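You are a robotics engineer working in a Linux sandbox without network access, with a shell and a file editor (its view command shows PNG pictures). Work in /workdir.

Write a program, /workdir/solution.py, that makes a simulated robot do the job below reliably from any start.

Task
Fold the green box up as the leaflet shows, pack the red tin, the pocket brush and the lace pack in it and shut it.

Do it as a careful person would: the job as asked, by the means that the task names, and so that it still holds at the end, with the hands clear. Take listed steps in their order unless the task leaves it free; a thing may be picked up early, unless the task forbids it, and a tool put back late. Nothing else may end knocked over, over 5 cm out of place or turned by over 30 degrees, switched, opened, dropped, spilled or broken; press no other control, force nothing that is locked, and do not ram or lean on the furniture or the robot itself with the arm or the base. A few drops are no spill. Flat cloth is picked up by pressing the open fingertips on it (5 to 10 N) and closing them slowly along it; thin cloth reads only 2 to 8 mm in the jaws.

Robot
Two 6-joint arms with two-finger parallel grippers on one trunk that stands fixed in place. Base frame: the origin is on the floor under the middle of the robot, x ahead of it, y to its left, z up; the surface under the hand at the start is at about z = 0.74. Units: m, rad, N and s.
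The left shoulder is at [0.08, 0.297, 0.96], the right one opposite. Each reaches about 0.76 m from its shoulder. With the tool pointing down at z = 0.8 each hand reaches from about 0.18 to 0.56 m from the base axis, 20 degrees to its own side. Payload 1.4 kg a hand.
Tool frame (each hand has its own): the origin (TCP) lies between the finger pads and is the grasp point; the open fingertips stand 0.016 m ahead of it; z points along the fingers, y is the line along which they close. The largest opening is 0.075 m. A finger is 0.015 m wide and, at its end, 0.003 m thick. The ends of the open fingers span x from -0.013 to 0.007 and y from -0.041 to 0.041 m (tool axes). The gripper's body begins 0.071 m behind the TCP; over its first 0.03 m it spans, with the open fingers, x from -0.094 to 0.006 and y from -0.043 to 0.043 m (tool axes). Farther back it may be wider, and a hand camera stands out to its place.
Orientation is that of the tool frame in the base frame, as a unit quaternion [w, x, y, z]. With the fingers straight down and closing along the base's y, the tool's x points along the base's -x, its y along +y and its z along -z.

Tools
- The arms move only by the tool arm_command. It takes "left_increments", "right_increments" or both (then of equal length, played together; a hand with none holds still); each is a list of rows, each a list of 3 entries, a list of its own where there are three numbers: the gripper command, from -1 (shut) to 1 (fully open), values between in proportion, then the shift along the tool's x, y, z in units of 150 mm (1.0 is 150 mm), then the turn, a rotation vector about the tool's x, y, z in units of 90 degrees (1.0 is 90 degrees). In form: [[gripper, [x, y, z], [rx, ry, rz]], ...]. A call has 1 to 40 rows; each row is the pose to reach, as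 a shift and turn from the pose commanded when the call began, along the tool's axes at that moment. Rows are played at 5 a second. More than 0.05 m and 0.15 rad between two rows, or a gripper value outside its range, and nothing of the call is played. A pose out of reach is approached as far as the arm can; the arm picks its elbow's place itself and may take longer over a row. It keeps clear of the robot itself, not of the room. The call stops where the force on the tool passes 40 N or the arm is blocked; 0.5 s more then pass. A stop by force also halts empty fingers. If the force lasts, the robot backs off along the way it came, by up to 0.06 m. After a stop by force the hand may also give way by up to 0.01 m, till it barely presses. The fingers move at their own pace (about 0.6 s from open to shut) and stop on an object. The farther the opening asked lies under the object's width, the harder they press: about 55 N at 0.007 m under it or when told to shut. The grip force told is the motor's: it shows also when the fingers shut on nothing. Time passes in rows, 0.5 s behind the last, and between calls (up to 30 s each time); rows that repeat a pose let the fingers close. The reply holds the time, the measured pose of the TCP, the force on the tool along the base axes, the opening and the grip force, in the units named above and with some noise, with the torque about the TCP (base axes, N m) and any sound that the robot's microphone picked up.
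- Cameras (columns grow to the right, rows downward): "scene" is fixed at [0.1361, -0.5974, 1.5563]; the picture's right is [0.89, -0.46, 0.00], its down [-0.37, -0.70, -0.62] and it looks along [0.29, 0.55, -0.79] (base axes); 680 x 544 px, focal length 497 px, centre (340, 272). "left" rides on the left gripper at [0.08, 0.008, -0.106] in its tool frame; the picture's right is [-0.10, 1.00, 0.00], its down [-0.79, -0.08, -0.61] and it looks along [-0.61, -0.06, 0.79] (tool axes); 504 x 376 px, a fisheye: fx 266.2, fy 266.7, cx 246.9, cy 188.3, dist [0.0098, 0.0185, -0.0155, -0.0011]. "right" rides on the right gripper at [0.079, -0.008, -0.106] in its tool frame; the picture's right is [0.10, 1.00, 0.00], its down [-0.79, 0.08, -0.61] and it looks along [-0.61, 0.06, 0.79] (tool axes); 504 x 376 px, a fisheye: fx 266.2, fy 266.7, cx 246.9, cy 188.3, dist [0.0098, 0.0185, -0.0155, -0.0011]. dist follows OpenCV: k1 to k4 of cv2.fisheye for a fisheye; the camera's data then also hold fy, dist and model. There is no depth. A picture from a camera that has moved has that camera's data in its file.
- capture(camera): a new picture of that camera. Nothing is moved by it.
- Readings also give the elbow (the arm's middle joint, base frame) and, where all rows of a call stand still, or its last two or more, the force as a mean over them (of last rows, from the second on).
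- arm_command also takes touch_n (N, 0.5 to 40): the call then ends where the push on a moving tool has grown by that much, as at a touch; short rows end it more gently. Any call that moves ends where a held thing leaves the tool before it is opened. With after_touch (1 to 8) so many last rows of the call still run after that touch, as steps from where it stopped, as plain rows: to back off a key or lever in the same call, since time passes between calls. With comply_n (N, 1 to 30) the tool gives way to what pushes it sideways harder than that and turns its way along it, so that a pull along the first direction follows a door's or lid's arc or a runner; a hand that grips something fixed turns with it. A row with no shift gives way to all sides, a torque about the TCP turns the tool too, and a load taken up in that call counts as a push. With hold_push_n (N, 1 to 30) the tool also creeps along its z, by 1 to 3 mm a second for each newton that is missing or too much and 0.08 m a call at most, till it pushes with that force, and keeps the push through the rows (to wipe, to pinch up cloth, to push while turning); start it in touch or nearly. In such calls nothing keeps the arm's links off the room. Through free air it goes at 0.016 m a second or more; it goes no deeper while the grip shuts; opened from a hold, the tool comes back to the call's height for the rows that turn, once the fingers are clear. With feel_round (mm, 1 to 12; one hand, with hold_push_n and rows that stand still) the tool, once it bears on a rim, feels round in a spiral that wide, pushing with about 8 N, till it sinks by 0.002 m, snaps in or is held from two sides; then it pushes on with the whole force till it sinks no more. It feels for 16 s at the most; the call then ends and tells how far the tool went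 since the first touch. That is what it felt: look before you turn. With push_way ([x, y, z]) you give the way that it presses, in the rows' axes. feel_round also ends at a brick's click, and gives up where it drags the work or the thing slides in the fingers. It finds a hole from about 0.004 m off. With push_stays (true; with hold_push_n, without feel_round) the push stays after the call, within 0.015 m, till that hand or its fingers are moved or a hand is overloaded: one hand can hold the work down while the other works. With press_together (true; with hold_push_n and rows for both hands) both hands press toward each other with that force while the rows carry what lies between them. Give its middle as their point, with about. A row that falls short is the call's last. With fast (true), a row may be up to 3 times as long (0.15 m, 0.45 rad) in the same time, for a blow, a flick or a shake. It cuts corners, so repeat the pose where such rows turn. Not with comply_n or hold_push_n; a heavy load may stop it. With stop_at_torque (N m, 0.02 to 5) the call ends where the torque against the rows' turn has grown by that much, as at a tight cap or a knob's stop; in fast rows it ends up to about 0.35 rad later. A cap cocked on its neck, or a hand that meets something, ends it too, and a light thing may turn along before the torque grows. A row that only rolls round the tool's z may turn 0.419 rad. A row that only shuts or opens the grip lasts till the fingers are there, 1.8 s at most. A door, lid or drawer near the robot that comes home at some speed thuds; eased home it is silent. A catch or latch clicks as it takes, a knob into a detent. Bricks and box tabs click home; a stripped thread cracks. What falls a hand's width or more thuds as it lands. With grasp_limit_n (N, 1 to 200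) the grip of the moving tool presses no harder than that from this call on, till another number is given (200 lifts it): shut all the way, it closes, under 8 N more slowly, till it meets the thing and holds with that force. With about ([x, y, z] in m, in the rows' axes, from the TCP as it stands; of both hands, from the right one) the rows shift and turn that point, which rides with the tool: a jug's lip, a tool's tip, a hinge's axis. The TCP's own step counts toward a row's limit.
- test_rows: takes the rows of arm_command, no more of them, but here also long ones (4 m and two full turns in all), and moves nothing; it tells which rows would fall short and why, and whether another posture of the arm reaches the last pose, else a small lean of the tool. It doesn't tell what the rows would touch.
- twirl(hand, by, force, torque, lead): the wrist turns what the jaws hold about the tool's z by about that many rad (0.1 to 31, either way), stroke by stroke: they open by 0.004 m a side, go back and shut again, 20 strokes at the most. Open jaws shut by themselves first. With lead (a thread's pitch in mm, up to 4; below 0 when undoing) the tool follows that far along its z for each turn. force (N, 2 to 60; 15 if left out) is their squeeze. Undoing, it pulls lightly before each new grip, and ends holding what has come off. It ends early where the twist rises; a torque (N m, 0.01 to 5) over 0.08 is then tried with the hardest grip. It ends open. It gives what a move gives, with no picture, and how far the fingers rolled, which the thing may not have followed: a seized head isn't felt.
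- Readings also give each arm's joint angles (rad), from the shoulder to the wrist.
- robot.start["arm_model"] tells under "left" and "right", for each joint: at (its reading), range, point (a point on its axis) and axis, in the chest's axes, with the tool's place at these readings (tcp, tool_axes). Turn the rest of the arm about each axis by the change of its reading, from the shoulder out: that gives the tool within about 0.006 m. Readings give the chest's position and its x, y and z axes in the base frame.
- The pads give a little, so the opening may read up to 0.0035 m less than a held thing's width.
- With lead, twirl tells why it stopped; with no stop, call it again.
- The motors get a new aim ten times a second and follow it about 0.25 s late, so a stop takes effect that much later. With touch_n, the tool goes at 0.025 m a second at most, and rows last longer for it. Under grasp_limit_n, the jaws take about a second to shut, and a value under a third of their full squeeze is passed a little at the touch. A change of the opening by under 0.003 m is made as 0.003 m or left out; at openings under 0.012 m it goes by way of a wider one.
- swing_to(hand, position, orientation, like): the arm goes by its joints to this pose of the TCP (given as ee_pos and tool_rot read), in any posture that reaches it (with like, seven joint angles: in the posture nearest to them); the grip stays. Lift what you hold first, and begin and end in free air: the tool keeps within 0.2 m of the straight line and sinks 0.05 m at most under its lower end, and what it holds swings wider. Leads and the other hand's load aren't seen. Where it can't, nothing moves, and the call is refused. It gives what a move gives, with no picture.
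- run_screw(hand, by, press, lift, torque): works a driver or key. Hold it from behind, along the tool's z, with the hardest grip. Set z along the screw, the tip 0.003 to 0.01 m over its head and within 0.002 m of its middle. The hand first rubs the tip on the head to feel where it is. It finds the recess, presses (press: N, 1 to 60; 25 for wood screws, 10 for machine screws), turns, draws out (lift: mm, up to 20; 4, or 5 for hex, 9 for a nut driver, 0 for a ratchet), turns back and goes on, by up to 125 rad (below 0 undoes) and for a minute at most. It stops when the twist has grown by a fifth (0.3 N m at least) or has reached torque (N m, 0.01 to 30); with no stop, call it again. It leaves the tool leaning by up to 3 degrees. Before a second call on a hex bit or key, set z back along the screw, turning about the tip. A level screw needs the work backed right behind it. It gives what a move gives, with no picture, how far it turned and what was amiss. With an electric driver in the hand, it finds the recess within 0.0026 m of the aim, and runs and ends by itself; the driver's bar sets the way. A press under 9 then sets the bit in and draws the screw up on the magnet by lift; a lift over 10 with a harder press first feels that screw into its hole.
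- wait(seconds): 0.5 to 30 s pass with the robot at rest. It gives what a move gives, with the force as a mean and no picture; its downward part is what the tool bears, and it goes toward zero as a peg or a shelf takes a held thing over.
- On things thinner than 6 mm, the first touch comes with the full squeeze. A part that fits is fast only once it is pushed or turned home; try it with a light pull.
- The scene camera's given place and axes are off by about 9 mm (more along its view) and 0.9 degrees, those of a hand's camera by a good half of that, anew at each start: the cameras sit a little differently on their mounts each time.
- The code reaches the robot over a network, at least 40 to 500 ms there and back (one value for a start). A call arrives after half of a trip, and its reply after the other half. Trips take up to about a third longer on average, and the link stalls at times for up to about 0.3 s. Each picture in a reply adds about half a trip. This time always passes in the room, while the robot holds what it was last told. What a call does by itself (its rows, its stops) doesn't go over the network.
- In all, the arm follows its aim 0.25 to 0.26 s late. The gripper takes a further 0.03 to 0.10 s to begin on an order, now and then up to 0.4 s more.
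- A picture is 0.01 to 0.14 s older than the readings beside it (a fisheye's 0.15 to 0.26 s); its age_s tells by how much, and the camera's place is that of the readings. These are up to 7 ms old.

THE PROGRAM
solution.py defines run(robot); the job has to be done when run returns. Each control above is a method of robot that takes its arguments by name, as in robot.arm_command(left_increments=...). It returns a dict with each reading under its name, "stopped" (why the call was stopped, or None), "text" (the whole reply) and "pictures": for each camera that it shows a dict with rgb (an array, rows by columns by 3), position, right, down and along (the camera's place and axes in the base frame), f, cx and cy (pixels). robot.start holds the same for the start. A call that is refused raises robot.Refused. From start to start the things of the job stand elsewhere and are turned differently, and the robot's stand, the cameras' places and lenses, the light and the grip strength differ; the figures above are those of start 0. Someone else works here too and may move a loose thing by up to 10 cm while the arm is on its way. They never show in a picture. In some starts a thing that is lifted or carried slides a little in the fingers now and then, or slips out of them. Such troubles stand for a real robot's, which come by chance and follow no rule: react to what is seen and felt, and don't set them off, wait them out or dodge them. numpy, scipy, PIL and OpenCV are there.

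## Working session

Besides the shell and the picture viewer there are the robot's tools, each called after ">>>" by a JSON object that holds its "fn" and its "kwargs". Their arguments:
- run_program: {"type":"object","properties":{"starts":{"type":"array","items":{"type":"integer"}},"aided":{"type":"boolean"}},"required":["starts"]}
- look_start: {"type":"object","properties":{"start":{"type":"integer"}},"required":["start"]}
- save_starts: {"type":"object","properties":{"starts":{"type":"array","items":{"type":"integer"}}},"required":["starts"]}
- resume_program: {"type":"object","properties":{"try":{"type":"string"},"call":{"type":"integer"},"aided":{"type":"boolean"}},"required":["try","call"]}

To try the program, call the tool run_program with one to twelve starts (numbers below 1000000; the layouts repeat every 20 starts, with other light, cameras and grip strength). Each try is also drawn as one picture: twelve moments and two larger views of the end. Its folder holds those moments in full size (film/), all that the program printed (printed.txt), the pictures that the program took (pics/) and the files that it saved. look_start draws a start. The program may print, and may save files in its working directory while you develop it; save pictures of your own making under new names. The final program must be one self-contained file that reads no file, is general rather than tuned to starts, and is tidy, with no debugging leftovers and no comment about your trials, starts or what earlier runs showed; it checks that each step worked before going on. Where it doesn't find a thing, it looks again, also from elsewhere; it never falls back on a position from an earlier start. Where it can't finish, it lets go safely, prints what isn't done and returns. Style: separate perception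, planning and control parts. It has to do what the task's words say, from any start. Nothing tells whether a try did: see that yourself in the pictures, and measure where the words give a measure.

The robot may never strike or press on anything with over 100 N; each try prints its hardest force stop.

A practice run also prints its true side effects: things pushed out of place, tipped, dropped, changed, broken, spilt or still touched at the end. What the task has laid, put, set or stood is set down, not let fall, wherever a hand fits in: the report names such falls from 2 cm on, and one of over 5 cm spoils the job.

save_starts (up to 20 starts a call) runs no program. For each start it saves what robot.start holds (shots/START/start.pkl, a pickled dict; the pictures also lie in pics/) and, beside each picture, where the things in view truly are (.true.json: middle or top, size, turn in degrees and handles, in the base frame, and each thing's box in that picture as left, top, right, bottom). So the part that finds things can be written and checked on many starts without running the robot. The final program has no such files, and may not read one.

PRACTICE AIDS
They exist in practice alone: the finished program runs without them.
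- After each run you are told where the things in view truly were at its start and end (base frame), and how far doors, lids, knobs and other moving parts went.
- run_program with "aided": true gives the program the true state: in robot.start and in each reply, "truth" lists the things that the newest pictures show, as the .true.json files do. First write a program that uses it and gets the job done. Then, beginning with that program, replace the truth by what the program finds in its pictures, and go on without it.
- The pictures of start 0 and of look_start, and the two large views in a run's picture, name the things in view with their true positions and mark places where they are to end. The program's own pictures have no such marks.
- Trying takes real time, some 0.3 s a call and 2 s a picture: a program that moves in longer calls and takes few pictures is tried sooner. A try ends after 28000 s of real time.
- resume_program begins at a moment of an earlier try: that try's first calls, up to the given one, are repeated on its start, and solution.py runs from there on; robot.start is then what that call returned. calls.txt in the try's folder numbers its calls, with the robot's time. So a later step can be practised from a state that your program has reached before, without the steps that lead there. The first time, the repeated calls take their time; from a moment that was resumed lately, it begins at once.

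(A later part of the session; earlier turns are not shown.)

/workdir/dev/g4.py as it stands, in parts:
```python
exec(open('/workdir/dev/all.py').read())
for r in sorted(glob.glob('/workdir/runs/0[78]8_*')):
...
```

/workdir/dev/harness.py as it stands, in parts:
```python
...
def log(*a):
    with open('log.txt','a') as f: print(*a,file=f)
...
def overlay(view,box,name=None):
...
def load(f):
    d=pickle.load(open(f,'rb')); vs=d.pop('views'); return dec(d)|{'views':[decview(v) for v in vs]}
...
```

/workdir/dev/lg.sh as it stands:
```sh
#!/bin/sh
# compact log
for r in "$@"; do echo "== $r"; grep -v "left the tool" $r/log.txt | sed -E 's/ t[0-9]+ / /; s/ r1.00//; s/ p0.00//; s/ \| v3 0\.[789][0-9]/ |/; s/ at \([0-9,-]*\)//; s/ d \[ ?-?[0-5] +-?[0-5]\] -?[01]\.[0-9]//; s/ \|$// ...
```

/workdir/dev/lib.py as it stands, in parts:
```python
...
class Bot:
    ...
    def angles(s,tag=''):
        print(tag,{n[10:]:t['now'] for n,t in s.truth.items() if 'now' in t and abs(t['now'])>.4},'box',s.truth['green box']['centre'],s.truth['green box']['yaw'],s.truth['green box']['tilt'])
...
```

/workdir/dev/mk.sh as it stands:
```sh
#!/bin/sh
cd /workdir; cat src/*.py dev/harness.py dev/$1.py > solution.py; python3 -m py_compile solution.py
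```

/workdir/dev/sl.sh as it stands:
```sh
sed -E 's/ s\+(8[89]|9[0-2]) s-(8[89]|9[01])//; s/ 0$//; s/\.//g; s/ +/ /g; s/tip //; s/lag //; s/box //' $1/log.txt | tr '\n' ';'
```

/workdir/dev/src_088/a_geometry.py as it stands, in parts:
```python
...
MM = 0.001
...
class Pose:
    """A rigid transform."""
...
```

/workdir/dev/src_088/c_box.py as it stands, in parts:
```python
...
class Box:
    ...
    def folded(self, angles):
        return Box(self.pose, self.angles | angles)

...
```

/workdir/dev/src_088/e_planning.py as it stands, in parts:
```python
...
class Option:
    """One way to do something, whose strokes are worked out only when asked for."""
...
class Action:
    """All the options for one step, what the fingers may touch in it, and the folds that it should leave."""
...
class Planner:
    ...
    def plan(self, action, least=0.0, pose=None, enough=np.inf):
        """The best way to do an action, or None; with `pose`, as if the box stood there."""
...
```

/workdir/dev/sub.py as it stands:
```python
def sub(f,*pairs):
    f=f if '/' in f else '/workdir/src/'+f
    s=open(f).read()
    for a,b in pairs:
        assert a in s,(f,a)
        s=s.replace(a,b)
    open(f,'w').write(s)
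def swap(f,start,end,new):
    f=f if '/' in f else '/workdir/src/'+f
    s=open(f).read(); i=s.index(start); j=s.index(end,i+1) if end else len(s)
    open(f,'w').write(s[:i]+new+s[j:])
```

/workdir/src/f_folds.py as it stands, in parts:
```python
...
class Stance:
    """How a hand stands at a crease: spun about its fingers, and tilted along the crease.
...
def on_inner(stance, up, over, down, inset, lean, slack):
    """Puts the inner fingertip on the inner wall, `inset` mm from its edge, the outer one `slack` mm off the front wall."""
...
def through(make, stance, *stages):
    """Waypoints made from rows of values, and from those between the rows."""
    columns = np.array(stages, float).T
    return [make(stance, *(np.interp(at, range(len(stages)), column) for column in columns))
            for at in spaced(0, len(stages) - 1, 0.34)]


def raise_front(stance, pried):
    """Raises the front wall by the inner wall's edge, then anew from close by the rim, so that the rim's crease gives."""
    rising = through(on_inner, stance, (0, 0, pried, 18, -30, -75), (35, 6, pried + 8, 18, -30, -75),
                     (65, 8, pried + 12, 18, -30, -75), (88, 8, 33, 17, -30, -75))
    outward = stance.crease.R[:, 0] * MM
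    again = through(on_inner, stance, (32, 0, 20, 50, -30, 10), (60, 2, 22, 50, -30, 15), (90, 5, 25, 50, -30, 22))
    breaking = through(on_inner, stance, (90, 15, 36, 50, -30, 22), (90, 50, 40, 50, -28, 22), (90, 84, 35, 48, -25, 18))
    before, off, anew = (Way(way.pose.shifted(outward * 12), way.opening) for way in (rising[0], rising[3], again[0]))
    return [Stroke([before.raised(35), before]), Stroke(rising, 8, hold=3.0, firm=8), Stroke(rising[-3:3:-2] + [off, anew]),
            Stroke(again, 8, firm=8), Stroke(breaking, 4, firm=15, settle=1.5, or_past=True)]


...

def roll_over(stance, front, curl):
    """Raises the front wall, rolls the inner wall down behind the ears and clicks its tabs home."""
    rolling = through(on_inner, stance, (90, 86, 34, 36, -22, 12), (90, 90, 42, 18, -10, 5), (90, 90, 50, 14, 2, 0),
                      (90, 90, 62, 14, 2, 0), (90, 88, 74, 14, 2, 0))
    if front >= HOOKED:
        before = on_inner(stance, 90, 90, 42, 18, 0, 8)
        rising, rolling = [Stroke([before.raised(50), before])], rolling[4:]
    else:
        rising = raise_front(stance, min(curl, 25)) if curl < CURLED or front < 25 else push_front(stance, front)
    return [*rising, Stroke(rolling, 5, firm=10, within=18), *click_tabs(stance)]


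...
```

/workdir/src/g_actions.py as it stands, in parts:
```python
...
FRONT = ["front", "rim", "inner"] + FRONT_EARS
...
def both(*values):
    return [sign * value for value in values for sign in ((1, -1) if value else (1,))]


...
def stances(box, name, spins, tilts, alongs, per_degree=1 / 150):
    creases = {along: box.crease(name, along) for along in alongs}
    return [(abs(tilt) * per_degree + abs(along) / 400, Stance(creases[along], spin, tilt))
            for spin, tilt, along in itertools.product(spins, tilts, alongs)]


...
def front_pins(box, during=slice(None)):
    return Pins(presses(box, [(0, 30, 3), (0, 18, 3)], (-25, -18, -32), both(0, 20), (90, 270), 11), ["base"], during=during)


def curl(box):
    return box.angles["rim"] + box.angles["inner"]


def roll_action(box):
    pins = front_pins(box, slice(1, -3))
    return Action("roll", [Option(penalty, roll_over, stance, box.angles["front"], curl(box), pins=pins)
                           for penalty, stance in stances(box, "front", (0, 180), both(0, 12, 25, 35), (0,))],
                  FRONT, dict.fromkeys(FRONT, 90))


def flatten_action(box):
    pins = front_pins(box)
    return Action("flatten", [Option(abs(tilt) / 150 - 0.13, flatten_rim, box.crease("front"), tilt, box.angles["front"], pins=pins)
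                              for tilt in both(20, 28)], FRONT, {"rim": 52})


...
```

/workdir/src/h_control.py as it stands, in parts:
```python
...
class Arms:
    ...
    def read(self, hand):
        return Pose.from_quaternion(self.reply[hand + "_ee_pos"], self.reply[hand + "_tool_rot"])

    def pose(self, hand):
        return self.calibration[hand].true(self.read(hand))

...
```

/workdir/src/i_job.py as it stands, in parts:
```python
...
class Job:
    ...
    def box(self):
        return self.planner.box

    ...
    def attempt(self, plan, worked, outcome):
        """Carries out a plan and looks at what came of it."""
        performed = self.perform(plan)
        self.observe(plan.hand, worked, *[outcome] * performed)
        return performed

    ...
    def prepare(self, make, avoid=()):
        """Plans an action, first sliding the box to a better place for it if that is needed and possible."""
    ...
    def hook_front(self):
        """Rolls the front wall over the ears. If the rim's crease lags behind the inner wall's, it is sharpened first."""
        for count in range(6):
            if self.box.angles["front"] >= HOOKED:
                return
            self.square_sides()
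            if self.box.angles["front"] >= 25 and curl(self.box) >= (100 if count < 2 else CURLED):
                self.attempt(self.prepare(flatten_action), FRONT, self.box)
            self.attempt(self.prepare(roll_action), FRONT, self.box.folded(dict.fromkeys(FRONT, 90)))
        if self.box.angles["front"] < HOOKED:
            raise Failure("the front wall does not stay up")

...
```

>>> {"fn": "resume_program", "kwargs": {"try": "088_start179", "call": 463, "aided": true}}

```text
start 179: the program ran to its end; ended at 1135 s after 99 calls; force stops 0; side effects: wj box inner is still touched; picture: runs/091_start179/film.png
truly, at the start (base frame, m): green box middle [0.313, -0.161, 0.741], turned -167.0 degrees; red tin middle [0.386, 0.136, 0.757], turned 92.0 degrees; green box inside top [0.313, -0.163, 0.743], turned -167.0 degrees; pocket brush middle [0.301, 0.133, 0.758], turned 92.0 degrees; lace pack middle [0.221, 0.131, 0.756], turned 92.0 degrees; goods board middle [0.311, 0.134, 0.744], turned 92.0 degrees; green box front wall middle [0.289, -0.053, 0.741], turned to -0.0 degrees (shut 90.0, open 0.0); green box wall top middle [0.282, -0.021, 0.741], turned to -0.0 degrees (shut 90.0, open 0.0); green box inner wall middle [0.275, 0.01, 0.741], turned to -0.0 degrees (shut 90.0, open 0.0); green box left side middle [0.431, -0.135, 0.741], turned to 0.0 degrees (shut 90.0, open 0.0); green box right side middle [0.195, -0.187, 0.741], turned to -0.0 degrees (shut 90.0, open 0.0); green box left front ear middle [0.407, -0.03, 0.741], turned to -0.0 degrees (shut 90.0, open 0.0); green box right front ear middle [0.172, -0.082, 0.741], turned to -0.0 degrees (shut 90.0, open 0.0); green box back wall middle [0.337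, -0.269, 0.741], turned to -0.0 degrees (shut 90.0, open 0.0); green box left back ear middle [0.454, -0.24, 0.741], turned to 0.0 degrees (shut 90.0, open 0.0); green box right back ear middle [0.219, -0.292, 0.741], turned to 0.0 degrees (shut 90.0, open 0.0)
truly, at the end (base frame, m): green box middle [0.413, -0.172, 0.741], turned 145.0 degrees; red tin middle [0.386, 0.136, 0.757], turned 92.0 degrees; green box inside top [0.412, -0.173, 0.743], turned 145.0 degrees; pocket brush middle [0.301, 0.133, 0.758], turned 92.0 degrees; lace pack middle [0.221, 0.131, 0.756], turned 92.0 degrees; green box inner wall middle [0.472, -0.089, 0.831], turned to 17.9 degrees (shut 90.0, open 0.0); green box wall top middle [0.473, -0.089, 0.799], turned to 4.5 degrees (shut 90.0, open 0.0); green box right side middle [0.339, -0.119, 0.771], turned to 91.7 degrees (shut 90.0, open 0.0); green box right back ear middle [0.318, -0.201, 0.77], turned to 88.4 degrees (shut 90.0, open 0.0); green box front wall middle [0.466, -0.097, 0.769], turned to 70.1 degrees (shut 90.0, open 0.0); green box right front ear middle [0.409, -0.072, 0.77], turned to 89.0 degrees (shut 90.0, open 0.0); green box left back ear middle [0.418, -0.272, 0.77], turned to 88.7 degrees (shut 90.0, open 0.0); green box left side middle [0.488, -0.225, 0.771], turned to 90.3 degrees (shut 90.0, open 0.0); green box left front ear middle [0.509, -0.144, 0.77], turned to 89.1 degrees (shut 90.0, open 0.0); green box back wall middle [0.349, -0.262, 0.741], turned to -0.0 degrees (shut 90.0, open 0.0); green box lid middle [0.288, -0.348, 0.741], turned to -0.0 degrees (shut 90.0, open 0.0)
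truly, parts that move: green box front wall turns from 90 (shut) to 0 (open) degrees: -0 at the start, -0.6 to 91.1 on the way, 70.1 at the end; green box wall top turns from 90 (shut) to 0 (open) degrees: -0 at the start, -0.2 to 13.4 on the way, 4.5 at the end; green box inner wall turns from 90 (shut) to 0 (open) degrees: -0 at the start, -0 to 31.2 on the way, 17.9 at the end; green box left side turns from 90 (shut) to 0 (open) degrees: 0 at the start, 0 to 159.8 on the way, 90.3 at the end; green box right side turns from 90 (shut) to 0 (open) degrees: -0 at the start, -0 to 159.2 on the way, 91.7 at the end; green box left front ear turns from 90 (shut) to 0 (open) degrees: -0 at the start, -68.9 to 151.7 on the way, 89.1 at the end; green box right front ear turns from 90 (shut) to 0 (open) degrees: -0 at the start, -66.7 to 150.7 on the way, 89 at the end; green box back wall turns from 90 (shut) to 0 (open) degrees: -0 at the start, -0.2 to 0.2 on the way, -0 at the end
nearest ck /workdir/ck/1015.5_0.238_0.460_0.986_0.454_-0.129_0.921.pkl
END fr70 ri4 in18 s+92 fe+89 be+88 s-90 fe-89 be-89 0
```

```bash
cd /workdir && sh dev/sl.sh runs/091_start179 | tr ';' '\n' | grep -v "left the tool" | sed -n '17,48p' | tr '\n' ';'
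```

```text
17 [31 68] [ 4 -1] g18 e [-0 1] F3 fr67 ri2 in16 [-1 -1];18 [17 71] [ 3 -2] g25 e [-1 1] F7 fr79 ri2 in16 [-1 -1];19 [ 4 73] [2 0] g30 e [-1 1] F3 fr90 ri2 in16 [-1 -1];20 [ 2 74] [4 1] g32 e [-1 1] F3 fr90 ri3 in16 [-1 -1];21 [ 1 73] [5 2] g32 e [-2 1] F3 fr90 ri3 in16 [-1 -1];22 [-0 74] [7 4] g35 e [-2 -0] F4 fr90 ri5 in16 [-1 -1];23 [-2 74] [7 7] g35 e [-3 -1] F7 fr90 ri6 in17 [-1 -1];24 [-3 73] [8 8] g35 e [-4 -2] F7 fr90 ri8 in19 [-1 -1];25 [-4 72] [9 9] g35 e [-5 -4] F13 fr91 ri10 in19 [-1 -1];26 [-5 71] [ 8 11] g32 e [-7 -5] F13 fr91 ri9 in19 [-1 0];27 [-6 70] [ 7 11] g31 e [-8 -7] F14 fr91 ri10 in19 [-1 0];28 [-7 69] [ 6 10] g31 e [-9 -8] F17 fr91 ri11 in19 [-1 0];29 [-7 69] [6 9] g31 e [ -9 -10] F16 fr91 ri12 in19 [-1 0];30 [-8 68] [5 9] g31 e [-10 -11] F18 fr91 ri13 in19 [-1 0];31 [-8 66] [15 13] g33 e [-10 -11] F20 fr91 ri11 in16 [-2 1];32 [-8 66] [20 18] g34 e [-7 -7] F17 fr91 ri10 in16 [-2 1];33 [-9 66] [23 23] g36 e [-6 -7] F19 fr91 ri10 in16 [-3 2];34 [-10 66] [26 28] g38 e [-6 -8] F20 fr91 ri10 in16 [-3 3];35 [-9 66] [26 31] g38 e [-5 -8] F22 fr91 ri10 in16 [-3 3];36 [-9 66] [26 33] g38 e [-5 -8] F22 fr91 ri10 in16 [-3 3];37 [-9 66] [26 35] g38 e [-4 -8] F23 fr91 ri11 in19 [-3 3];38 [-9 65] [23 37] g34 e [-4 -9] F20 fr91 ri10 in20 [-3 3];39 [-8 65] [23 38] g34 e [-4 -9] F22 fr91 ri11 in19 [-3 3];40 [-8 65] [20 40] g30 e [-3 -9] F21 fr91 ri10 in20 [-3 3];41 [-7 65] [20 41] g30 e [-3 -9] F21 fr91 ri10 in20 [-3 3];42 [-1 49] [22 27] g25 e [-3 -9] F13 fr91 ri12 in23 [-3 3];43 [-2 49] [21 27] g25 e [-3 -9] F16 fr91 ri12 in23 [-3 3]; stopped left off its path [-274 -63 -269];44 [ -7 102] [ 8 -7] g45 e [-3 -9] F3 fr86 ri6 in20 [-4 2];
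```

```bash
cd /workdir && cat > /tmp/e.py <<'EOF'
import sys; sys.path.insert(0,'/workdir/dev')
from sub import *
swap('f_folds.py','def raise_front','    outward =','''def raise_front(stance, pried, inset):
    """Raises the front wall by the inner wall's edge, then anew from close by the rim, so that the rim's crease gives."""
    rising = through(on_inner, stance, (0, 0, pried, 18, -30, -75), (35, 6, pried + 8, 18, -30, -75),
                     (65, 8, pried + 12, 18, -30, -75), (88, 8, 33, 17, -30, -75))
    again = through(on_inner, stance, (32, 0, 20, inset, -30, 10), (60, 2, 22, inset, -30, 15), (90, 5, 25, inset, -30, 26))
    breaking = through(on_inner, stance, (90, 15, 36, inset, -30, 26), (90, 50, 42, inset, -30, 22))
''')
sub('f_folds.py',('def roll_over(stance, front, curl):','def roll_over(stance, front, curl, inset):'),
('''    rolling = through(on_inner, stance, (90, 86, 34, 36, -22, 12), (90, 90, 42, 18, -10, 5), (90, 90, 50, 14, 2, 0),
                      (90, 90, 62, 14, 2, 0), (90, 88, 74, 14, 2, 0))''','''    rolling = through(on_inner, stance, (90, 70, 38, 40, -28, 18), (90, 86, 36, 34, -22, 12), (90, 90, 42, 18, -10, 5),
                      (90, 90, 50, 14, 2, 0), (90, 90, 62, 14, 2, 0), (90, 88, 74, 14, 2, 0))'''),
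('rolling[4:]','rolling[7:]'),('raise_front(stance, min(curl, 25))','raise_front(stance, min(curl, 25), inset)'))
swap('g_actions.py','def roll_action','def flatten_action','''def roll_action(box, failures=0):
    """Where the rim has not given at all, each new try pushes higher up on the inner wall."""
    pins, inset = front_pins(box, slice(1, -3)), 46 - 5 * (failures % 3) * (curl(box) < 30)
    return Action("roll", [Option(penalty, roll_over, stance, box.angles["front"], curl(box), inset, pins=pins)
                           for penalty, stance in stances(box, "front", (0, 180), both(0, 12, 25, 35), (0,))],
                  FRONT, dict.fromkeys(FRONT, 90))


''')
sub('i_job.py',('''            self.attempt(self.prepare(roll_action), FRONT, self.box.folded(dict.fromkeys(FRONT, 90)))''','''            plan = self.prepare(lambda box: roll_action(box, count))
            self.attempt(plan, FRONT, self.box.folded(plan.outcome))'''))
EOF
python3 /tmp/e.py; sh dev/mk.sh r8
```

```text
(no output)
```

>>> {"fn": "resume_program", "kwargs": {"try": "088_start179", "call": 463, "aided": true}}

```text
start 179: the program ran to its end; ended at 1182 s after 137 calls; force stops 0; side effects: none; picture: runs/092_start179/film.png
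truly, at the start (base frame, m): green box middle [0.313, -0.161, 0.741], turned -167.0 degrees; red tin middle [0.386, 0.136, 0.757], turned 92.0 degrees; green box inside top [0.313, -0.163, 0.743], turned -167.0 degrees; pocket brush middle [0.301, 0.133, 0.758], turned 92.0 degrees; lace pack middle [0.221, 0.131, 0.756], turned 92.0 degrees; goods board middle [0.311, 0.134, 0.744], turned 92.0 degrees; green box front wall middle [0.289, -0.053, 0.741], turned to -0.0 degrees (shut 90.0, open 0.0); green box wall top middle [0.282, -0.021, 0.741], turned to -0.0 degrees (shut 90.0, open 0.0); green box inner wall middle [0.275, 0.01, 0.741], turned to -0.0 degrees (shut 90.0, open 0.0); green box left side middle [0.431, -0.135, 0.741], turned to 0.0 degrees (shut 90.0, open 0.0); green box right side middle [0.195, -0.187, 0.741], turned to -0.0 degrees (shut 90.0, open 0.0); green box left front ear middle [0.407, -0.03, 0.741], turned to -0.0 degrees (shut 90.0, open 0.0); green box right front ear middle [0.172, -0.082, 0.741], turned to -0.0 degrees (shut 90.0, open 0.0); green box back wall middle [0.337, -0.269, 0.741], turned to -0.0 degrees (shut 90.0, open 0.0); green box left back ear middle [0.454, -0.24, 0.741], turned to 0.0 degrees (shut 90.0, open 0.0); green box right back ear middle [0.219, -0.292, 0.741], turned to 0.0 degrees (shut 90.0, open 0.0)
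truly, at the end (base frame, m): green box middle [0.443, -0.145, 0.742], turned 143.0 degrees; red tin middle [0.386, 0.136, 0.757], turned 92.0 degrees; green box inside top [0.442, -0.146, 0.743], turned 143.0 degrees; pocket brush middle [0.301, 0.133, 0.758], turned 92.0 degrees; lace pack middle [0.221, 0.131, 0.756], turned 92.0 degrees; green box right back ear middle [0.347, -0.172, 0.77], turned to 88.3 degrees (shut 90.0, open 0.0); green box right front ear middle [0.441, -0.045, 0.77], turned to 89.6 degrees (shut 90.0, open 0.0); green box wall top middle [0.49, -0.082, 0.8], turned to 79.5 degrees (shut 90.0, open 0.0); green box inner wall middle [0.488, -0.085, 0.772], turned to 99.6 degrees (shut 90.0, open 0.0); green box front wall middle [0.492, -0.079, 0.771], turned to 89.6 degrees (shut 90.0, open 0.0); green box right side middle [0.37, -0.091, 0.771], turned to 91.3 degrees (shut 90.0, open 0.0); green box back wall middle [0.377, -0.234, 0.742], turned to -0.0 degrees (shut 90.0, open 0.0); green box left back ear middle [0.446, -0.245, 0.77], turned to 88.6 degrees (shut 90.0, open 0.0); green box left front ear middle [0.54, -0.119, 0.77], turned to 89.6 degrees (shut 90.0, open 0.0); green box left side middle [0.516, -0.199, 0.771], turned to 90.4 degrees (shut 90.0, open 0.0); green box lid middle [0.314, -0.319, 0.741], turned to 0.0 degrees (shut 90.0, open 0.0)
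truly, parts that move: green box front wall turns from 90 (shut) to 0 (open) degrees: -0 at the start, -0 to 91.1 on the way, 89.6 at the end; green box wall top turns from 90 (shut) to 0 (open) degrees: -0 at the start, -0.1 to 98.2 on the way, 79.5 at the end; green box inner wall turns from 90 (shut) to 0 (open) degrees: -0 at the start, -0 to 110.1 on the way, 99.6 at the end; green box left side turns from 90 (shut) to 0 (open) degrees: 0 at the start, 0 to 90.5 on the way, 90.4 at the end; green box right side turns from 90 (shut) to 0 (open) degrees: -0 at the start, -0 to 91.9 on the way, 91.3 at the end; green box left front ear turns from 90 (shut) to 0 (open) degrees: -0 at the start, -0 to 108.5 on the way, 89.6 at the end; green box right front ear turns from 90 (shut) to 0 (open) degrees: -0 at the start, -0 to 108.4 on the way, 89.6 at the end; green box back wall turns from 90 (shut) to 0 (open) degrees: -0 at the start, -0 to 1 on the way, -0 at the end
nearest ck /workdir/ck/1015.5_0.238_0.460_0.986_0.454_-0.129_0.921.pkl
END fr90 ri80 in100 s+91 fe+90 be+88 s-90 fe-90 be-89 2
```

```bash
cd /workdir && sh dev/sl.sh runs/092_start179 | tr ';' '\n' | grep -v "left the tool" | sed -n '18,46p' | tr '\n' ';'
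```

```text
18 [17 71] [ 3 -1] g25 e [-1 1] F3 fr79 ri2 in16 [-1 -2];19 [ 4 72] [ 3 -1] g30 e [-1 1] F2 fr90 ri2 in16 [-1 -2];20 [ 2 73] [4 1] g32 e [-1 1] F3 fr90 ri4 in16 [-2 -1];21 [ 1 73] [6 2] g32 e [-2 1] F4 fr90 ri4 in16 [-2 -1];22 [ 0 73] [8 3] g35 e [-3 0] F6 fr90 ri5 in16 [-2 -1];23 [-1 73] [8 5] g35 e [-4 -1] F9 fr90 ri6 in16 [-2 -1];24 [-3 74] [9 9] g35 e [-5 -2] F7 fr90 ri8 in18 [-2 -1];25 [-5 73] [ 9 10] g35 e [-6 -3] F10 fr91 ri10 in20 [-2 -1];26 [-6 72] [ 8 12] g32 e [-7 -5] F13 fr91 ri11 in20 [-2 -1];27 [-7 71] [ 7 12] g31 e [-8 -6] F13 fr91 ri12 in20 [-2 -1];28 [-8 70] [ 6 11] g31 e [-9 -8] F15 fr91 ri14 in21 [-2 -1];29 [-8 70] [ 5 10] g31 e [-9 -9] F16 fr91 ri14 in21 [-2 -1];30 [-9 69] [ 4 10] g31 e [-10 -11] F16 fr91 ri16 in22 [-2 -1];31 [-9 69] [ 4 10] g31 e [-10 -11] F17 fr91 ri18 in22 [-2 -0];32 [-14 66] [6 6] g37 e [-10 -11] F16 fr91 ri43 in23 [-1 0];33 [-13 68] [10 10] g38 e [-7 -7] F13 fr91 ri43 in21 [-1 0];34 [-14 66] [10 12] g34 e [-7 -7] F14 fr91 ri49 in21 [-1 0];35 [-15 66] [11 14] g34 e [-6 -8] F15 fr91 ri53 in21 [-1 0];36 [-36 60] [-7 12] g35 e [-6 -8] F10 fr90 ri70 in30 [-1 0];37 [-37 51] [-5 9] g35 e [-5 -8] F8 fr90 ri81 in33 [-1 0];38 [-39 36] [-4 -1] g36 e [-5 -9] F6 fr90 ri98 in34 [-1 0];39 [-40 34] [-5 -1] g36 e [-4 -8] F7 fr90 ri98 in36 [-1 0];40 [-40 31] [-5 -2] g36 e [-4 -7] F6 fr90 ri98 in38 [-1 0];41 [-40 29] [-5 -2] g36 e [-3 -6] F7 fr90 ri98 in40 [-1 0]; the commanded pose is now the measured one;42 [-38 22] [-5 -6] g34 e [-3 -5] F6 fr90 ri98 in50 [-4 1];43 [-38 22] [-5 -6] g34 e [-3 -5] F6 fr90 ri98 in50 [-4 1]; the commanded pose is now the measured one;44 [-36 22] [-6 -5] g32 e [-2 -5] F4 fr90 ri98 in53 [-8 2];
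```

```bash
cd /workdir && sed -n 1,75p src/c_box.py | grep -n -i "inner\|rim\|\"front\"\|CARD"; cat > /tmp/a.py <<'EOF'
exec(open('/workdir/dev/all.py').read())
S=Stance(Pose(),0,0)
for a in [(90,5,25,50,-30,26),(90,5,25,46,-30,26),(90,15,36,46,-30,26),(90,50,42,46,-30,22),(90,70,38,40,-28,18),(90,86,36,34,-22,12),(90,90,42,18,-10,5)]:
    w=on_inner(S,*a); print(a,[(w.pose(np.array([0,s*w.opening*500,16])*MM)*1000)[[0,2]] for s in (-1,1)])
EOF
python3 /tmp/a.py; sed -n '/^def on_inner/,/^def flatten_rim/p' src/f_folds.py
```

```text
7:CARD = 3 * MM
46:              Panel("front", "base", (0, -81.5), (-1, 0), symmetric([(91, -139.5), (91, -81.5)])),
47:              Panel("rim", "front", (0, -139.5), (-1, 0), symmetric([(88.3, -146.3), (88.3, -139.5)])),
48:              Panel("inner", "rim", (0, -146.3), (-1, 0), symmetric([(85.8, -202.4), (88.3, -146.3)])),
(90, 5, 25, 50, -30, 26) [array([-0.5, 69.5]), array([28.5, 52.8])]
(90, 5, 25, 46, -30, 26) [array([-2.5, 73. ]), array([29.5, 54.5])]
(90, 15, 36, 46, -30, 26) [array([-7.2, 71.2]), array([27.6, 51.2])]
(90, 50, 42, 46, -30, 22) [array([-14.9,  63. ]), array([18.6, 43.7])]
(90, 70, 38, 40, -28, 18) [array([-22. ,  56.2]), array([11.5, 38.4])]
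(90, 86, 36, 34, -22, 12) [array([-26.3,  47.4]), array([ 5. , 34.7])]
(90, 90, 42, 18, -10, 5) [array([-35.9,  33. ]), array([ 1. , 26.5])]
def on_inner(stance, up, over, down, inset, lean, slack):
    """Puts the inner fingertip on the inner wall, `inset` mm from its edge, the outer one `slack` mm off the front wall."""
    top, slope, across = polar(PANELS["front"].length, up), up + over + down, polar(1, lean)
    edge = top + polar(PANELS["rim"].length, up + over) + polar(PANELS["inner"].length, slope)
    slope = max(slope, 105 + lean)
    inset = min(inset, edge[1] - 2.5) if slope < 90 else inset
    tip = edge - polar(inset, slope) + polar(3, slope - 90) + polar(2.1, lean - 45)
    gap = (top + polar(1.5, up - 90) - tip) @ across + slack
    gap = float(np.clip(min(gap, (tip[1] - 8) / max(-across[1], 0.01)), 0, 75))
    return stance.way(tip, lean, gap, -1).folding({"front": up, "rim": over, "inner": down})


def through(make, stance, *stages):
    """Waypoints made from rows of values, and from those between the rows."""
    columns = np.array(stages, float).T
    return [make(stance, *(np.interp(at, range(len(stages)), column) for column in columns))
            for at in spaced(0, len(stages) - 1, 0.34)]


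def raise_front(stance, pried, inset):
    """Raises the front wall by the inner wall's edge, then anew from close by the rim, so that the rim's crease gives."""
    rising = through(on_inner, stance, (0, 0, pried, 18, -30, -75), (35, 6, pried + 8, 18, -30, -75),
                     (65, 8, pried + 12, 18, -30, -75), (88, 8, 33, 17, -30, -75))
    again = through(on_inner, stance, (32, 0, 20, inset, -30, 10), (60, 2, 22, inset, -30, 15), (90, 5, 25, inset, -30, 26))
    breaking = through(on_inner, stance, (90, 15, 36, inset, -30, 26), (90, 50, 42, inset, -30, 22))
    outward = stance.crease.R[:, 0] * MM
    again = through(on_inner, stance, (32, 0, 20, 50, -30, 10), (60, 2, 22, 50, -30, 15), (90, 5, 25, 50, -30, 22))
    breaking = through(on_inner, stance, (90, 15, 36, 50, -30, 22), (90, 50, 40, 50, -28, 22), (90, 84, 35, 48, -25, 18))
    before, off, anew = (Way(way.pose.shifted(outward * 12), way.opening) for way in (rising[0], rising[3], again[0]))
    return [Stroke([before.raised(35), before]), Stroke(rising, 8, hold=3.0, firm=8), Stroke(rising[-3:3:-2] + [off, anew]),
            Stroke(again, 8, firm=8), Stroke(breaking, 4, firm=15, settle=1.5, or_past=True)]


def flatten_rim(crease, tilt, angle):
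```

```bash
cd /workdir && cat > /tmp/e.py <<'EOF'
import sys; sys.path.insert(0,'/workdir/dev')
from sub import *
sub('f_folds.py',('''    again = through(on_inner, stance, (32, 0, 20, 50, -30, 10), (60, 2, 22, 50, -30, 15), (90, 5, 25, 50, -30, 22))
    breaking = through(on_inner, stance, (90, 15, 36, 50, -30, 22), (90, 50, 40, 50, -28, 22), (90, 84, 35, 48, -25, 18))
''',''))
sub('g_actions.py',('46 - 5 *','44 - 5 *'))
EOF
python3 /tmp/e.py; sh dev/mk.sh r8
```

```text
(no output)
```

>>> {"fn": "resume_program", "kwargs": {"try": "088_start179", "call": 463, "aided": true}}

```text
start 179: the program ran to its end; ended at 1162 s after 125 calls; force stops 0; side effects: none; picture: runs/093_start179/film.png
truly, at the start (base frame, m): green box middle [0.313, -0.161, 0.741], turned -167.0 degrees; red tin middle [0.386, 0.136, 0.757], turned 92.0 degrees; green box inside top [0.313, -0.163, 0.743], turned -167.0 degrees; pocket brush middle [0.301, 0.133, 0.758], turned 92.0 degrees; lace pack middle [0.221, 0.131, 0.756], turned 92.0 degrees; goods board middle [0.311, 0.134, 0.744], turned 92.0 degrees; green box front wall middle [0.289, -0.053, 0.741], turned to -0.0 degrees (shut 90.0, open 0.0); green box wall top middle [0.282, -0.021, 0.741], turned to -0.0 degrees (shut 90.0, open 0.0); green box inner wall middle [0.275, 0.01, 0.741], turned to -0.0 degrees (shut 90.0, open 0.0); green box left side middle [0.431, -0.135, 0.741], turned to 0.0 degrees (shut 90.0, open 0.0); green box right side middle [0.195, -0.187, 0.741], turned to -0.0 degrees (shut 90.0, open 0.0); green box left front ear middle [0.407, -0.03, 0.741], turned to -0.0 degrees (shut 90.0, open 0.0); green box right front ear middle [0.172, -0.082, 0.741], turned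 to -0.0 degrees (shut 90.0, open 0.0); green box back wall middle [0.337, -0.269, 0.741], turned to -0.0 degrees (shut 90.0, open 0.0); green box left back ear middle [0.454, -0.24, 0.741], turned to 0.0 degrees (shut 90.0, open 0.0); green box right back ear middle [0.219, -0.292, 0.741], turned to 0.0 degrees (shut 90.0, open 0.0)
truly, at the end (base frame, m): green box middle [0.432, -0.138, 0.742], turned 144.0 degrees; red tin middle [0.386, 0.136, 0.757], turned 92.0 degrees; green box inside top [0.431, -0.14, 0.743], turned 144.0 degrees; pocket brush middle [0.301, 0.133, 0.758], turned 92.0 degrees; lace pack middle [0.221, 0.131, 0.756], turned 92.0 degrees; green box wall top middle [0.478, -0.075, 0.8], turned to 79.8 degrees (shut 90.0, open 0.0); green box right back ear middle [0.336, -0.166, 0.77], turned to 88.4 degrees (shut 90.0, open 0.0); green box right front ear middle [0.429, -0.039, 0.77], turned to 89.6 degrees (shut 90.0, open 0.0); green box inner wall middle [0.476, -0.078, 0.772], turned to 99.4 degrees (shut 90.0, open 0.0); green box front wall middle [0.48, -0.072, 0.771], turned to 89.6 degrees (shut 90.0, open 0.0); green box right side middle [0.359, -0.085, 0.771], turned to 91.3 degrees (shut 90.0, open 0.0); green box back wall middle [0.367, -0.228, 0.741], turned to -0.0 degrees (shut 90.0, open 0.0); green box left back ear middle [0.436, -0.239, 0.77], turned to 88.8 degrees (shut 90.0, open 0.0); green box left front ear middle [0.528, -0.111, 0.77], turned to 89.6 degrees (shut 90.0, open 0.0); green box left side middle [0.506, -0.192, 0.771], turned to 90.5 degrees (shut 90.0, open 0.0); green box lid middle [0.305, -0.313, 0.741], turned to 0.0 degrees (shut 90.0, open 0.0)
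truly, parts that move: green box front wall turns from 90 (shut) to 0 (open) degrees: -0 at the start, -0 to 90.7 on the way, 89.6 at the end; green box wall top turns from 90 (shut) to 0 (open) degrees: -0 at the start, -0.1 to 98.3 on the way, 79.8 at the end; green box inner wall turns from 90 (shut) to 0 (open) degrees: -0 at the start, -0 to 110.3 on the way, 99.4 at the end; green box left side turns from 90 (shut) to 0 (open) degrees: 0 at the start, 0 to 90.5 on the way, 90.5 at the end; green box right side turns from 90 (shut) to 0 (open) degrees: -0 at the start, -0 to 91.9 on the way, 91.3 at the end; green box left front ear turns from 90 (shut) to 0 (open) degrees: -0 at the start, -0 to 96.5 on the way, 89.6 at the end; green box right front ear turns from 90 (shut) to 0 (open) degrees: -0 at the start, -0 to 96.5 on the way, 89.6 at the end; green box back wall turns from 90 (shut) to 0 (open) degrees: -0 at the start, -0 to 1.4 on the way, -0 at the end
nearest ck /workdir/ck/1015.5_0.238_0.460_0.986_0.454_-0.129_0.921.pkl
END fr90 ri80 in99 s+91 fe+90 be+88 s-90 fe-90 be-89 2
```

>>> {"fn": "resume_program", "kwargs": {"try": "088_start172", "call": 472, "aided": true}}

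```text
start 172: the program ran to its end; ended at 1084 s after 111 calls; force stops 0; side effects: none; picture: runs/094_start172/film.png
truly, at the start (base frame, m): green box middle [0.47, -0.167, 0.741], turned 164.0 degrees; red tin middle [0.423, 0.208, 0.757], turned -118.0 degrees; green box inside top [0.469, -0.169, 0.743], turned 164.0 degrees; pocket brush middle [0.497, 0.167, 0.758], turned -118.0 degrees; lace pack middle [0.568, 0.129, 0.756], turned -118.0 degrees; green box right side middle [0.354, -0.134, 0.741], turned to -0.0 degrees (shut 90.0, open 0.0); green box right front ear middle [0.383, -0.031, 0.741], turned to -0.0 degrees (shut 90.0, open 0.0); green box right back ear middle [0.324, -0.238, 0.741], turned to 0.0 degrees (shut 90.0, open 0.0); green box front wall middle [0.5, -0.06, 0.741], turned to -0.0 degrees (shut 90.0, open 0.0); green box wall top middle [0.509, -0.029, 0.741], turned to -0.0 degrees (shut 90.0, open 0.0); green box back wall middle [0.439, -0.274, 0.741], turned to -0.0 degrees (shut 90.0, open 0.0); green box inner wall middle [0.517, 0.001, 0.741], turned to -0.0 degrees (shut 90.0, open 0.0); goods board middle [0.489, 0.172, 0.744], turned -118.0 degrees; green box right lid wing middle [0.304, -0.348, 0.741], turned to 0.0 degrees (shut 90.0, open 0.0); green box left side middle [0.586, -0.2, 0.741], turned to 0.0 degrees (shut 90.0, open 0.0); green box lid middle [0.411, -0.375, 0.741], turned to 0.0 degrees (shut 90.0, open 0.0)
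truly, at the end (base frame, m): green box middle [0.354, -0.103, 0.742], turned 169.0 degrees; red tin middle [0.423, 0.208, 0.757], turned -118.0 degrees; green box inside top [0.354, -0.105, 0.743], turned 169.0 degrees; pocket brush middle [0.497, 0.167, 0.758], turned -118.0 degrees; lace pack middle [0.568, 0.129, 0.756], turned -118.0 degrees; green box wall top middle [0.369, -0.026, 0.8], turned to 80.1 degrees (shut 90.0, open 0.0); green box right back ear middle [0.279, -0.169, 0.77], turned to 88.5 degrees (shut 90.0, open 0.0); green box inner wall middle [0.368, -0.03, 0.772], turned to 99.1 degrees (shut 90.0, open 0.0); green box front wall middle [0.369, -0.023, 0.771], turned to 89.6 degrees (shut 90.0, open 0.0); green box right front ear middle [0.308, -0.014, 0.77], turned to 89.6 degrees (shut 90.0, open 0.0); green box back wall middle [0.333, -0.212, 0.741], turned to -0.0 degrees (shut 90.0, open 0.0); green box right side middle [0.265, -0.086, 0.771], turned to 91.3 degrees (shut 90.0, open 0.0); green box left back ear middle [0.4, -0.192, 0.77], turned to 88.6 degrees (shut 90.0, open 0.0); green box left front ear middle [0.429, -0.038, 0.77], turned to 89.6 degrees (shut 90.0, open 0.0); green box left side middle [0.443, -0.12, 0.771], turned to 90.6 degrees (shut 90.0, open 0.0); green box lid middle [0.313, -0.315, 0.741], turned to 0.0 degrees (shut 90.0, open 0.0)
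truly, parts that move: green box right side turns from 90 (shut) to 0 (open) degrees: -0 at the start, -0 to 91.8 on the way, 91.3 at the end; green box right front ear turns from 90 (shut) to 0 (open) degrees: -0 at the start, -0 to 90.1 on the way, 89.6 at the end; green box right back ear turns from 90 (shut) to 0 (open) degrees: 0 at the start, 0 to 88.7 on the way, 88.5 at the end; green box front wall turns from 90 (shut) to 0 (open) degrees: -0 at the start, -0 to 90.5 on the way, 89.6 at the end; green box wall top turns from 90 (shut) to 0 (open) degrees: -0 at the start, -0.4 to 98.2 on the way, 80.1 at the end; green box back wall turns from 90 (shut) to 0 (open) degrees: -0 at the start, -0 to 0.4 on the way, -0 at the end; green box inner wall turns from 90 (shut) to 0 (open) degrees: -0 at the start, -0 to 110.6 on the way, 99.1 at the end; green box right lid wing turns from 90 (shut) to 0 (open) degrees: 0 at the start, 0 to 0.1 on the way, 0.1 at the end
END fr90 ri80 in99 s+91 fe+90 be+88 s-91 fe-90 be-89 2
```

```bash
cd /workdir && for r in 093_start179 094_start172; do sh dev/sl.sh runs/$r | tr ';' '\n' | grep -v "left the tool\|commanded pose" | sed -n '18,44p' | sed -E 's/ \[-?[0-2] -?[0-2]\]$//; s/ F[0-9]+//' | tr '\n' ';'; echo; done
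```

```text
18 [14 78] [ 3 -0] g32 e [-1 1] fr80 ri2 in16;19 [ 1 79] [3 1] g39 e [-1 1] fr90 ri2 in16;20 [-1 79] [6 3] g42 e [-1 1] fr90 ri4 in16;21 [-3 79] [7 5] g42 e [-2 0] fr90 ri6 in18;22 [-5 78] [8 7] g42 e [-3 -1] fr90 ri8 in20;23 [-7 76] [8 9] g42 e [-4 -3] fr90 ri12 in24;24 [-9 75] [7 8] g42 e [-6 -4] fr91 ri14 in26;25 [-12 73] [4 6] g42 e [-7 -6] fr91 ri25 in28;26 [-14 72] [2 5] g42 e [-7 -7] fr91 ri32 in28;27 [-15 70] [1 3] g42 e [-8 -8] fr91 ri38 in28;28 [-16 69] [0 2] g42 e [-8 -8] fr91 ri41 in28;29 [-16 69] [-0 2] g42 e [-8 -8] fr91 ri43 in27;30 [-35 64] [-15 4] g38 e [-8 -8] fr91 ri61 in28;31 [-35 62] [-12 4] g38 e [-6 -8] fr90 ri65 in30;32 [-32 58] [-8 4] g35 e [-4 -7] fr90 ri69 in34;33 [-30 50] [-6 -1] g32 e [-3 -7] fr90 ri87 in32;34 [-33 45] [-4 -2] g35 e [-3 -7] fr90 ri95 in30;35 [-35 40] [-3 -2] g35 e [-2 -6] fr90 ri97 in32;36 [-37 36] [-1 -1] g36 e [-2 -5] fr90 ri98 in35;37 [-37 33] [-2 -2] g36 e [-2 -5] fr90 ri98 in37;38 [-37 32] [-2 -1] g36 e [-2 -5] fr90 ri98 in39;39 [-37 29] [-3 -1] g36 e [-1 -5] fr90 ri98 in42;40 [-34 29] [-2 0] g33 e [-1 -5] fr90 ri98 in46;41 [-33 26] [-2 -1] g32 e [-1 -5] fr90 ri98 in49;42 [-30 24] [-2 -1] g30 e [-1 -5] fr90 ri98 in54;43 [-27 23] [-1 -1] g28 e [-1 -5] fr90 ri98 in56;44 [-24 22] [-1 -1] g25 e [-0 -5] fr90 ri98 in60;
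18 [11 79] [1 3] g33 e [-1 1] fr81 ri1 in18;19 [-2 79] [1 4] g38 e [-1 0] fr90 ri3 in18;20 [-6 79] [2 5] g41 e [-2 -1] fr90 ri7 in24;21 [-9 77] [2 6] g41 e [-3 -2] fr90 ri12 in29;22 [-12 75] [2 7] g41 e [-4 -4] fr90 ri20 in34;23 [-17 69] [0 5] g41 e [-5 -6] fr90 ri40 in34;24 [-18 67] [-1 2] g41 e [-6 -7] fr90 ri47 in33;25 [-18 66] [-1 2] g41 e [-6 -8] fr90 ri50 in33;26 [-18 65] [-1 1] g41 e [-6 -8] fr90 ri54 in32;27 [-31 60] [-9 2] g38 e [-6 -8] fr90 ri66 in32;28 [-30 57] [-7 2] g37 e [-4 -7] fr90 ri68 in36;29 [-30 54] [-5 2] g35 e [-3 -6] fr90 ri75 in35;30 [-28 51] [-2 2] g33 e [-2 -6] fr90 ri81 in35;31 [-30 46] [-0 1] g33 e [-2 -6] fr90 ri89 in34;32 [-33 36] [-0 -3] g36 e [-2 -6] fr90 ri97 in35;33 [-34 33] [ 1 -1] g36 e [-1 -5] fr90 ri97 in37;34 [-35 31] [-0 -1] g36 e [-1 -5] fr90 ri98 in39;35 [-36 29] [-1 -1] g36 e [-1 -4] fr90 ri98 in40;36 [-36 26] [-1 -2] g37 e [-1 -4] fr90 ri98 in42;37 [-34 26] [-1 1] g35 e [-1 -3] fr90 ri98 in45;38 [-32 26] [-1 2] g32 e [-1 -3] fr90 ri98 in48;39 [-29 24] [-1 2] g30 e [-1 -4] fr90 ri98 in52;40 [-27 23] [-1 2] g28 e [-1 -4] fr90 ri98 in56;41 [-24 20] [-1 0] g26 e [-1 -5] fr90 ri98 in60;42 [-23 20] [-1 1] g24 e [-1 -5] fr90 ri97 in63;43 [-16 21] [-2 2] g18 e [-1 -5] fr90 ri78 in90;44 [-8 19] [-0 -0] g9 e [0 0] fr90 ri70 in110;
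```

```bash
cd /workdir && sh dev/mk.sh x1; cp -r src dev/src_095; cat > dev/st.sh <<'EOF'
#!/bin/sh
# one line per run: action counts and oddities
for r in "$@"; do echo -n "${r#runs/}: "; grep -E "^[0-9]+ t[0-9]+ o[0-9]+ " $r/log.txt | awk '{c[$4]++} END{for(k in c) if(!(k=="swing"&&c[k]<=6||k=="ear"&&c[k]==4||k=="fold"&&c[k]==2||k=="goods"&&c[k]==6||k=="press"&&c[k]<=2||c[k]==1&&k!="flatten"&&k!="square")) printf "%s%d ",k,c[k]}'; grep -E "stopped|FAILED|MOVED|TILT|drift None|thud" $r/log.txt | grep -v "left the tool" | cut -c1-120 | tr '\n' ';'; echo; done
EOF
sh dev/st.sh runs/088_start1{61,62,65,67,68,71,75,76}
```

```text
088_start161: ear5 drag6 pry8 goods8   stopped right hand out of reach, approached as far as  [-1.  -1.5  0.3];
088_start162: drag7 pry8 
088_start165: drag7 pry9 goods7 
088_start167: shut3 press9 drag5 pry7 191 t390 o15 press r r1.00 p0.05#10 ~MOVED:  | v3 0.77 at (385,-217,188) d [-1  0] 0.0;  stopped right off its path [-0.6 -0.2 -2.3];  stopped right off its path [ 1.  -0.9  0. ];
088_start168: drag7 swing10 pry8 goods9 
088_start171: drag8 pry8 
088_start175: drag6 pry8 
088_start176: drag6 pry8 
```

```bash
cd /workdir && sh dev/lg.sh runs/088_start167 | tr ';' '\n' | grep -E "press|shut|stopped|DONE raise_s" | cut -c1-120; sh dev/lg.sh runs/088_start168 | tr ';' '\n' | awk '/DONE raise_s/{exit} 1' | cut -c1-100;  sh dev/lg.sh runs/088_start161 | tr ';' '\n' | grep -B2 -A3 "stopped"
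```

```text
177 o13 press r#9 ~4: 
191 o15 press r p0.05#10 ~MOVED: 
215 o17 press r p0.05#10: 
239 o19 press r p0.05#11: 
264 o21 press r p0.13#12 ~4: 
291 o23 press r p0.18#13 ~3: 
316 o25 press r p0.18#14: 
343 o27 press r p0.18#17 ~6: s-87 fe--8 be--9 | d [-8  3] -0.0
378 o29 press r#0 ~3: s+90 fe+-21 be+-16 | v5 0.91
379 DONE raise_sides s+89 fe+-15 be+-16 s-87 fe--8 be--9
  stopped right off its path [-0.6 -0.2 -2.3]
1025 o95 shut r p0.31#49 pin ~5 ~3: ba49 li44 be-88 w-96
  stopped right off its path [ 1.  -0.9  0. ]
1076 o98 shut r p0.31#49 pin ~5: w-93
1133 o101 shut r p0.39#51 pin ~4: ba86 li100 fl90 be+90 w+90 be-90 w-90 TRUE li92 | v5 0.78
1134 DONE shut fr90 ri93 in86 ba88 li92 fl88 s+90 fe+90 be+90 w+92 s-90 fe-90 be-90 w-92
== runs/088_start168
survey 13 box (476,-51,197) off [-6.9  6.2  0.   0.   0.   1.6] board (608,232,75) leaflet (686,-210
49 DONE survey 
71 o3 pry r r0.57 p0.45#47: s+11 | v3 1.00
92 o5 pry r r0.55 p0.45#47: s+19
110 o7 swing l p0.38#105:  | d [-12   2] -0.9
127 o9 swing l p0.40#98: s+16 | d [-16  -1] -3.0
144 o11 swing l p0.47#99: s+19 | d [-16   1] -3.3
161 o13 swing l p0.53#107:  | d [-9  1] -2.0
179 o15 swing r p0.53#115: s+65
195 o17 drag r p0.17#0:  | d [-10   0] -0.5
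216 o19 pry r#0: s-17
235 o21 swing r#0: s-83
262 o23 press r#9: s-91 fe--22 be--23
278 o25 drag r p0.01#60: 
300 o27 swing l p0.30#26: s+82 fe+5 | v4 0.85
335 o29 press r#0: s+93 fe+-29 be+-19 TRUE be+-30 | v5 0.93
  ! 326 right hand out of reach, approached as far as the arm can: row 11 (row 11: the arm would meet the other arm
 short by 0.002 m and 0.
  stopped right hand out of reach, approached as far as  [-1.  -1.5  0.3]
339 o31 ear r r0.68#0 pin: fe-20
363 o34 ear r#0 pin: fe-90
364 DONE turn_ears s+90 fe+89 be+89 s-88 fe-89 be-89
```

```bash
cd /workdir && head -12 runs/088_start167/log.txt | cut -c1-150; cat > dev/ov.py <<'EOF'
exec(open('/workdir/dev/all.py').read())
ims=[]
for f in sys.argv[2:]:
    f,_,k=f.partition(':'); d=load('/workdir/runs/%s/%s.pkl'%(sys.argv[1],f))
    for i in k or '0': ims.append(cv2.resize(overlay(d['views'][int(i)],d.get('fit',d['box'])),(630,470)))
while len(ims)%2: ims.append(ims[0]*0)
cv2.imwrite('/tmp/m.png',np.vstack([np.hstack(ims[i:i+2]) for i in range(0,len(ims),2)]))
EOF
python3 dev/ov.py 088_start167 app012 app014 app016 app026; sed -n '/^def calibrate/,/^def stirred/p;/^def find_fingertips/,/^class Outline/p' src/d_vision.py; sed -n '/^class Calibration/,$p' src/b_arm.py
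```

```text
survey 13 box (397,-81,162) off [-20.4 -12.2   0.1   0.    0.   -1.5] board (556,236,39) leaflet (606,-168,348)
49 DONE survey t96 
78 t162 o3 pry r r1.00 p0.00#0 ~2: s+21 | v5 0.97 at (398,-80,162) d [-1 -1] 0.1
  ! 84 arm_command stopped in row 21 (right hand): the held thing left the tool; the commanded pose is now the measured one
98 t214 o5 swing r r1.00 p0.13#24 ~4: s+81 fe+-1 be+-1 | v3 0.99 at (398,-81,161) d [0 1] -0.2
114 t243 o7 drag r r0.90 p0.06#0 ~2:  | v3 0.81 at (381,-213,187) d [-3 -1] 0.4
135 t284 o9 pry r r1.00 p0.00#0 ~5: s-16 | v3 0.81 at (378,-214,188) d [3 0] 0.7
152 t325 o11 swing r r1.00 p0.00#0 ~3: s-82 | v3 0.78 at (382,-215,188) d [-4  2] -0.0
177 t370 o13 press r r1.00 p0.00#9 ~4:  | v3 0.77 at (385,-217,188) d [-3  2] -0.1
191 t390 o15 press r r1.00 p0.05#10 ~MOVED:  | v3 0.77 at (385,-217,188) d [-1  0] 0.0
215 t435 o17 press r r1.00 p0.05#10 ~0:  | v3 0.77 at (385,-217,188) d [1 0] 0.0
239 t479 o19 press r r1.00 p0.05#11 ~0:  | v3 0.77 at (385,-217,188) d [0 0] -0.0
def find_fingertips(views):
    """Pixels of the two open fingertips, from pictures of one hand over changing backgrounds."""
    bright = np.percentile([view.bright for view in views], 85, axis=0).astype(np.float32)
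    tips = []
    for u, v in np.round(views[0].project(views[0].read(FINGERTIP_MARKS), views[0].given)).astype(int):
        window = cv2.resize(bright[v - 35:v + 45, u - 45:u + 45], None, fx=4, fy=4, interpolation=cv2.INTER_CUBIC)
        dark = window < 0.55 * np.percentile(window, 5) + 0.45 * np.median(window[:80])
        _, labels, stats, _ = cv2.connectedComponentsWithStats(dark.astype(np.uint8))
        finger = labels == 1 + stats[1:, cv2.CC_STAT_AREA].argmax()
        top = np.flatnonzero(finger.sum(1) >= 8)[0]
        tips.append([(np.flatnonzero(finger[top + 8]).mean() + 0.5) / 4 - 45.5 + u, top / 4 - 35.5 + v])
    return np.array(tips)


class Outline:
def calibrate(views, blank):
    """Both arms' errors and the blank's pose, from hand pictures of the flat blank; None if too few of them show it."""
    sights, marks = [], []
    for view in views:
        fit = Fit([view], blank, 1e-5, reaches=(40, 30, 24, 16, 10, 6, 4, 3))
        if fit.matched >= 50 and fit.matched > 0.45 * fit.expected:
            noise = fit.covariance[6:, 6:] + np.diag([0.5 * MM] * 3 + [0.002] * 3) ** 2
            sights.append((view, Posture(view.name, view.read), blank.pose.inverse() @ fit.views[0].pose,
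                           np.linalg.cholesky(np.linalg.inv(noise)).T))
    for hand in HANDS:
        own = [view for view in views if view.name == hand]
        if sum(sight[0].name == hand for sight in sights) < 3:
            return None
        marks.append((own[0], find_fingertips(own)))

    def unpack(x):
        return ({hand: Calibration(hand, Calibration.MEAN + own * Calibration.SPREAD)
                 for hand, own in zip(HANDS, x[4:].reshape(2, -1))},
                blank.pose.nudged(np.r_[x[:2] * 0.03, x[2] * 0.3 * MM, 0, 0, x[3] * 0.1]))

    def residuals(x):
        arms, pose = unpack(x)
        out = [x]
        for view, posture, seen, weight in sights:
            arm = arms[view.name]
            camera = arm.true(view.read, posture) @ arm.mount(view.read.inverse() @ view.given)
            out.append(weight @ camera.minus(pose @ seen))
        for view, tips in marks:
            mount = arms[view.name].mount(view.read.inverse() @ view.given)
            out.append((view.project(FINGERTIP_MARKS, mount) - tips).ravel() / 0.5)
        return np.concatenate(out)

    solution = least_squares(residuals, np.zeros(4 + 2 * len(Calibration.MEAN)), max_nfev=6)
    solution = least_squares(residuals, solution.x, loss="soft_l1", f_scale=2.0, max_nfev=6)
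    arms, pose = unpack(solution.x)
    return arms, Box(pose)


def stirred(before, after):
class Calibration:
    """Maps what an arm's motors report to where its tool and camera truly are.

    The values are six joint offsets, the sag of four joints per N m, the lean of the base and the camera's offset.
    """

    MEAN = np.r_[np.radians([0, -0.1, 0.2, 0, 0, 0]), np.radians([0.045, 0.06, 0.61, 1.5]), np.radians([0, -0.8]), np.zeros(6)]
    SPREAD = np.r_[np.radians([1.3, 0.45, 0.45, 2.4, 1.8, 2.0]), np.radians([0.015, 0.04, 0.08, 0.3]), np.radians([0.25, 0.35]),
                   [0.0055] * 3, [0.007] * 3]

    def __init__(self, hand, values=None):
        self.hand = hand
        self.values = self.MEAN.copy() if values is None else values
        self.lean = Pose.hinge(ARM_BASE[hand], np.r_[self.values[10:12], 0])

    def true(self, read, posture=None):
        posture = posture or Posture(self.hand, read)
        return self.lean @ posture.turned(read, self.values[:6] + np.r_[0, self.values[6:10], 0] * posture.gravity_torques())

    def read(self, true, rounds=3):
        read = true
        for _ in range(rounds):
            read = read.nudged(true.minus(self.true(read)))
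        return read

    def mount(self, nominal):
        return nominal.nudged(self.values[12:])
```

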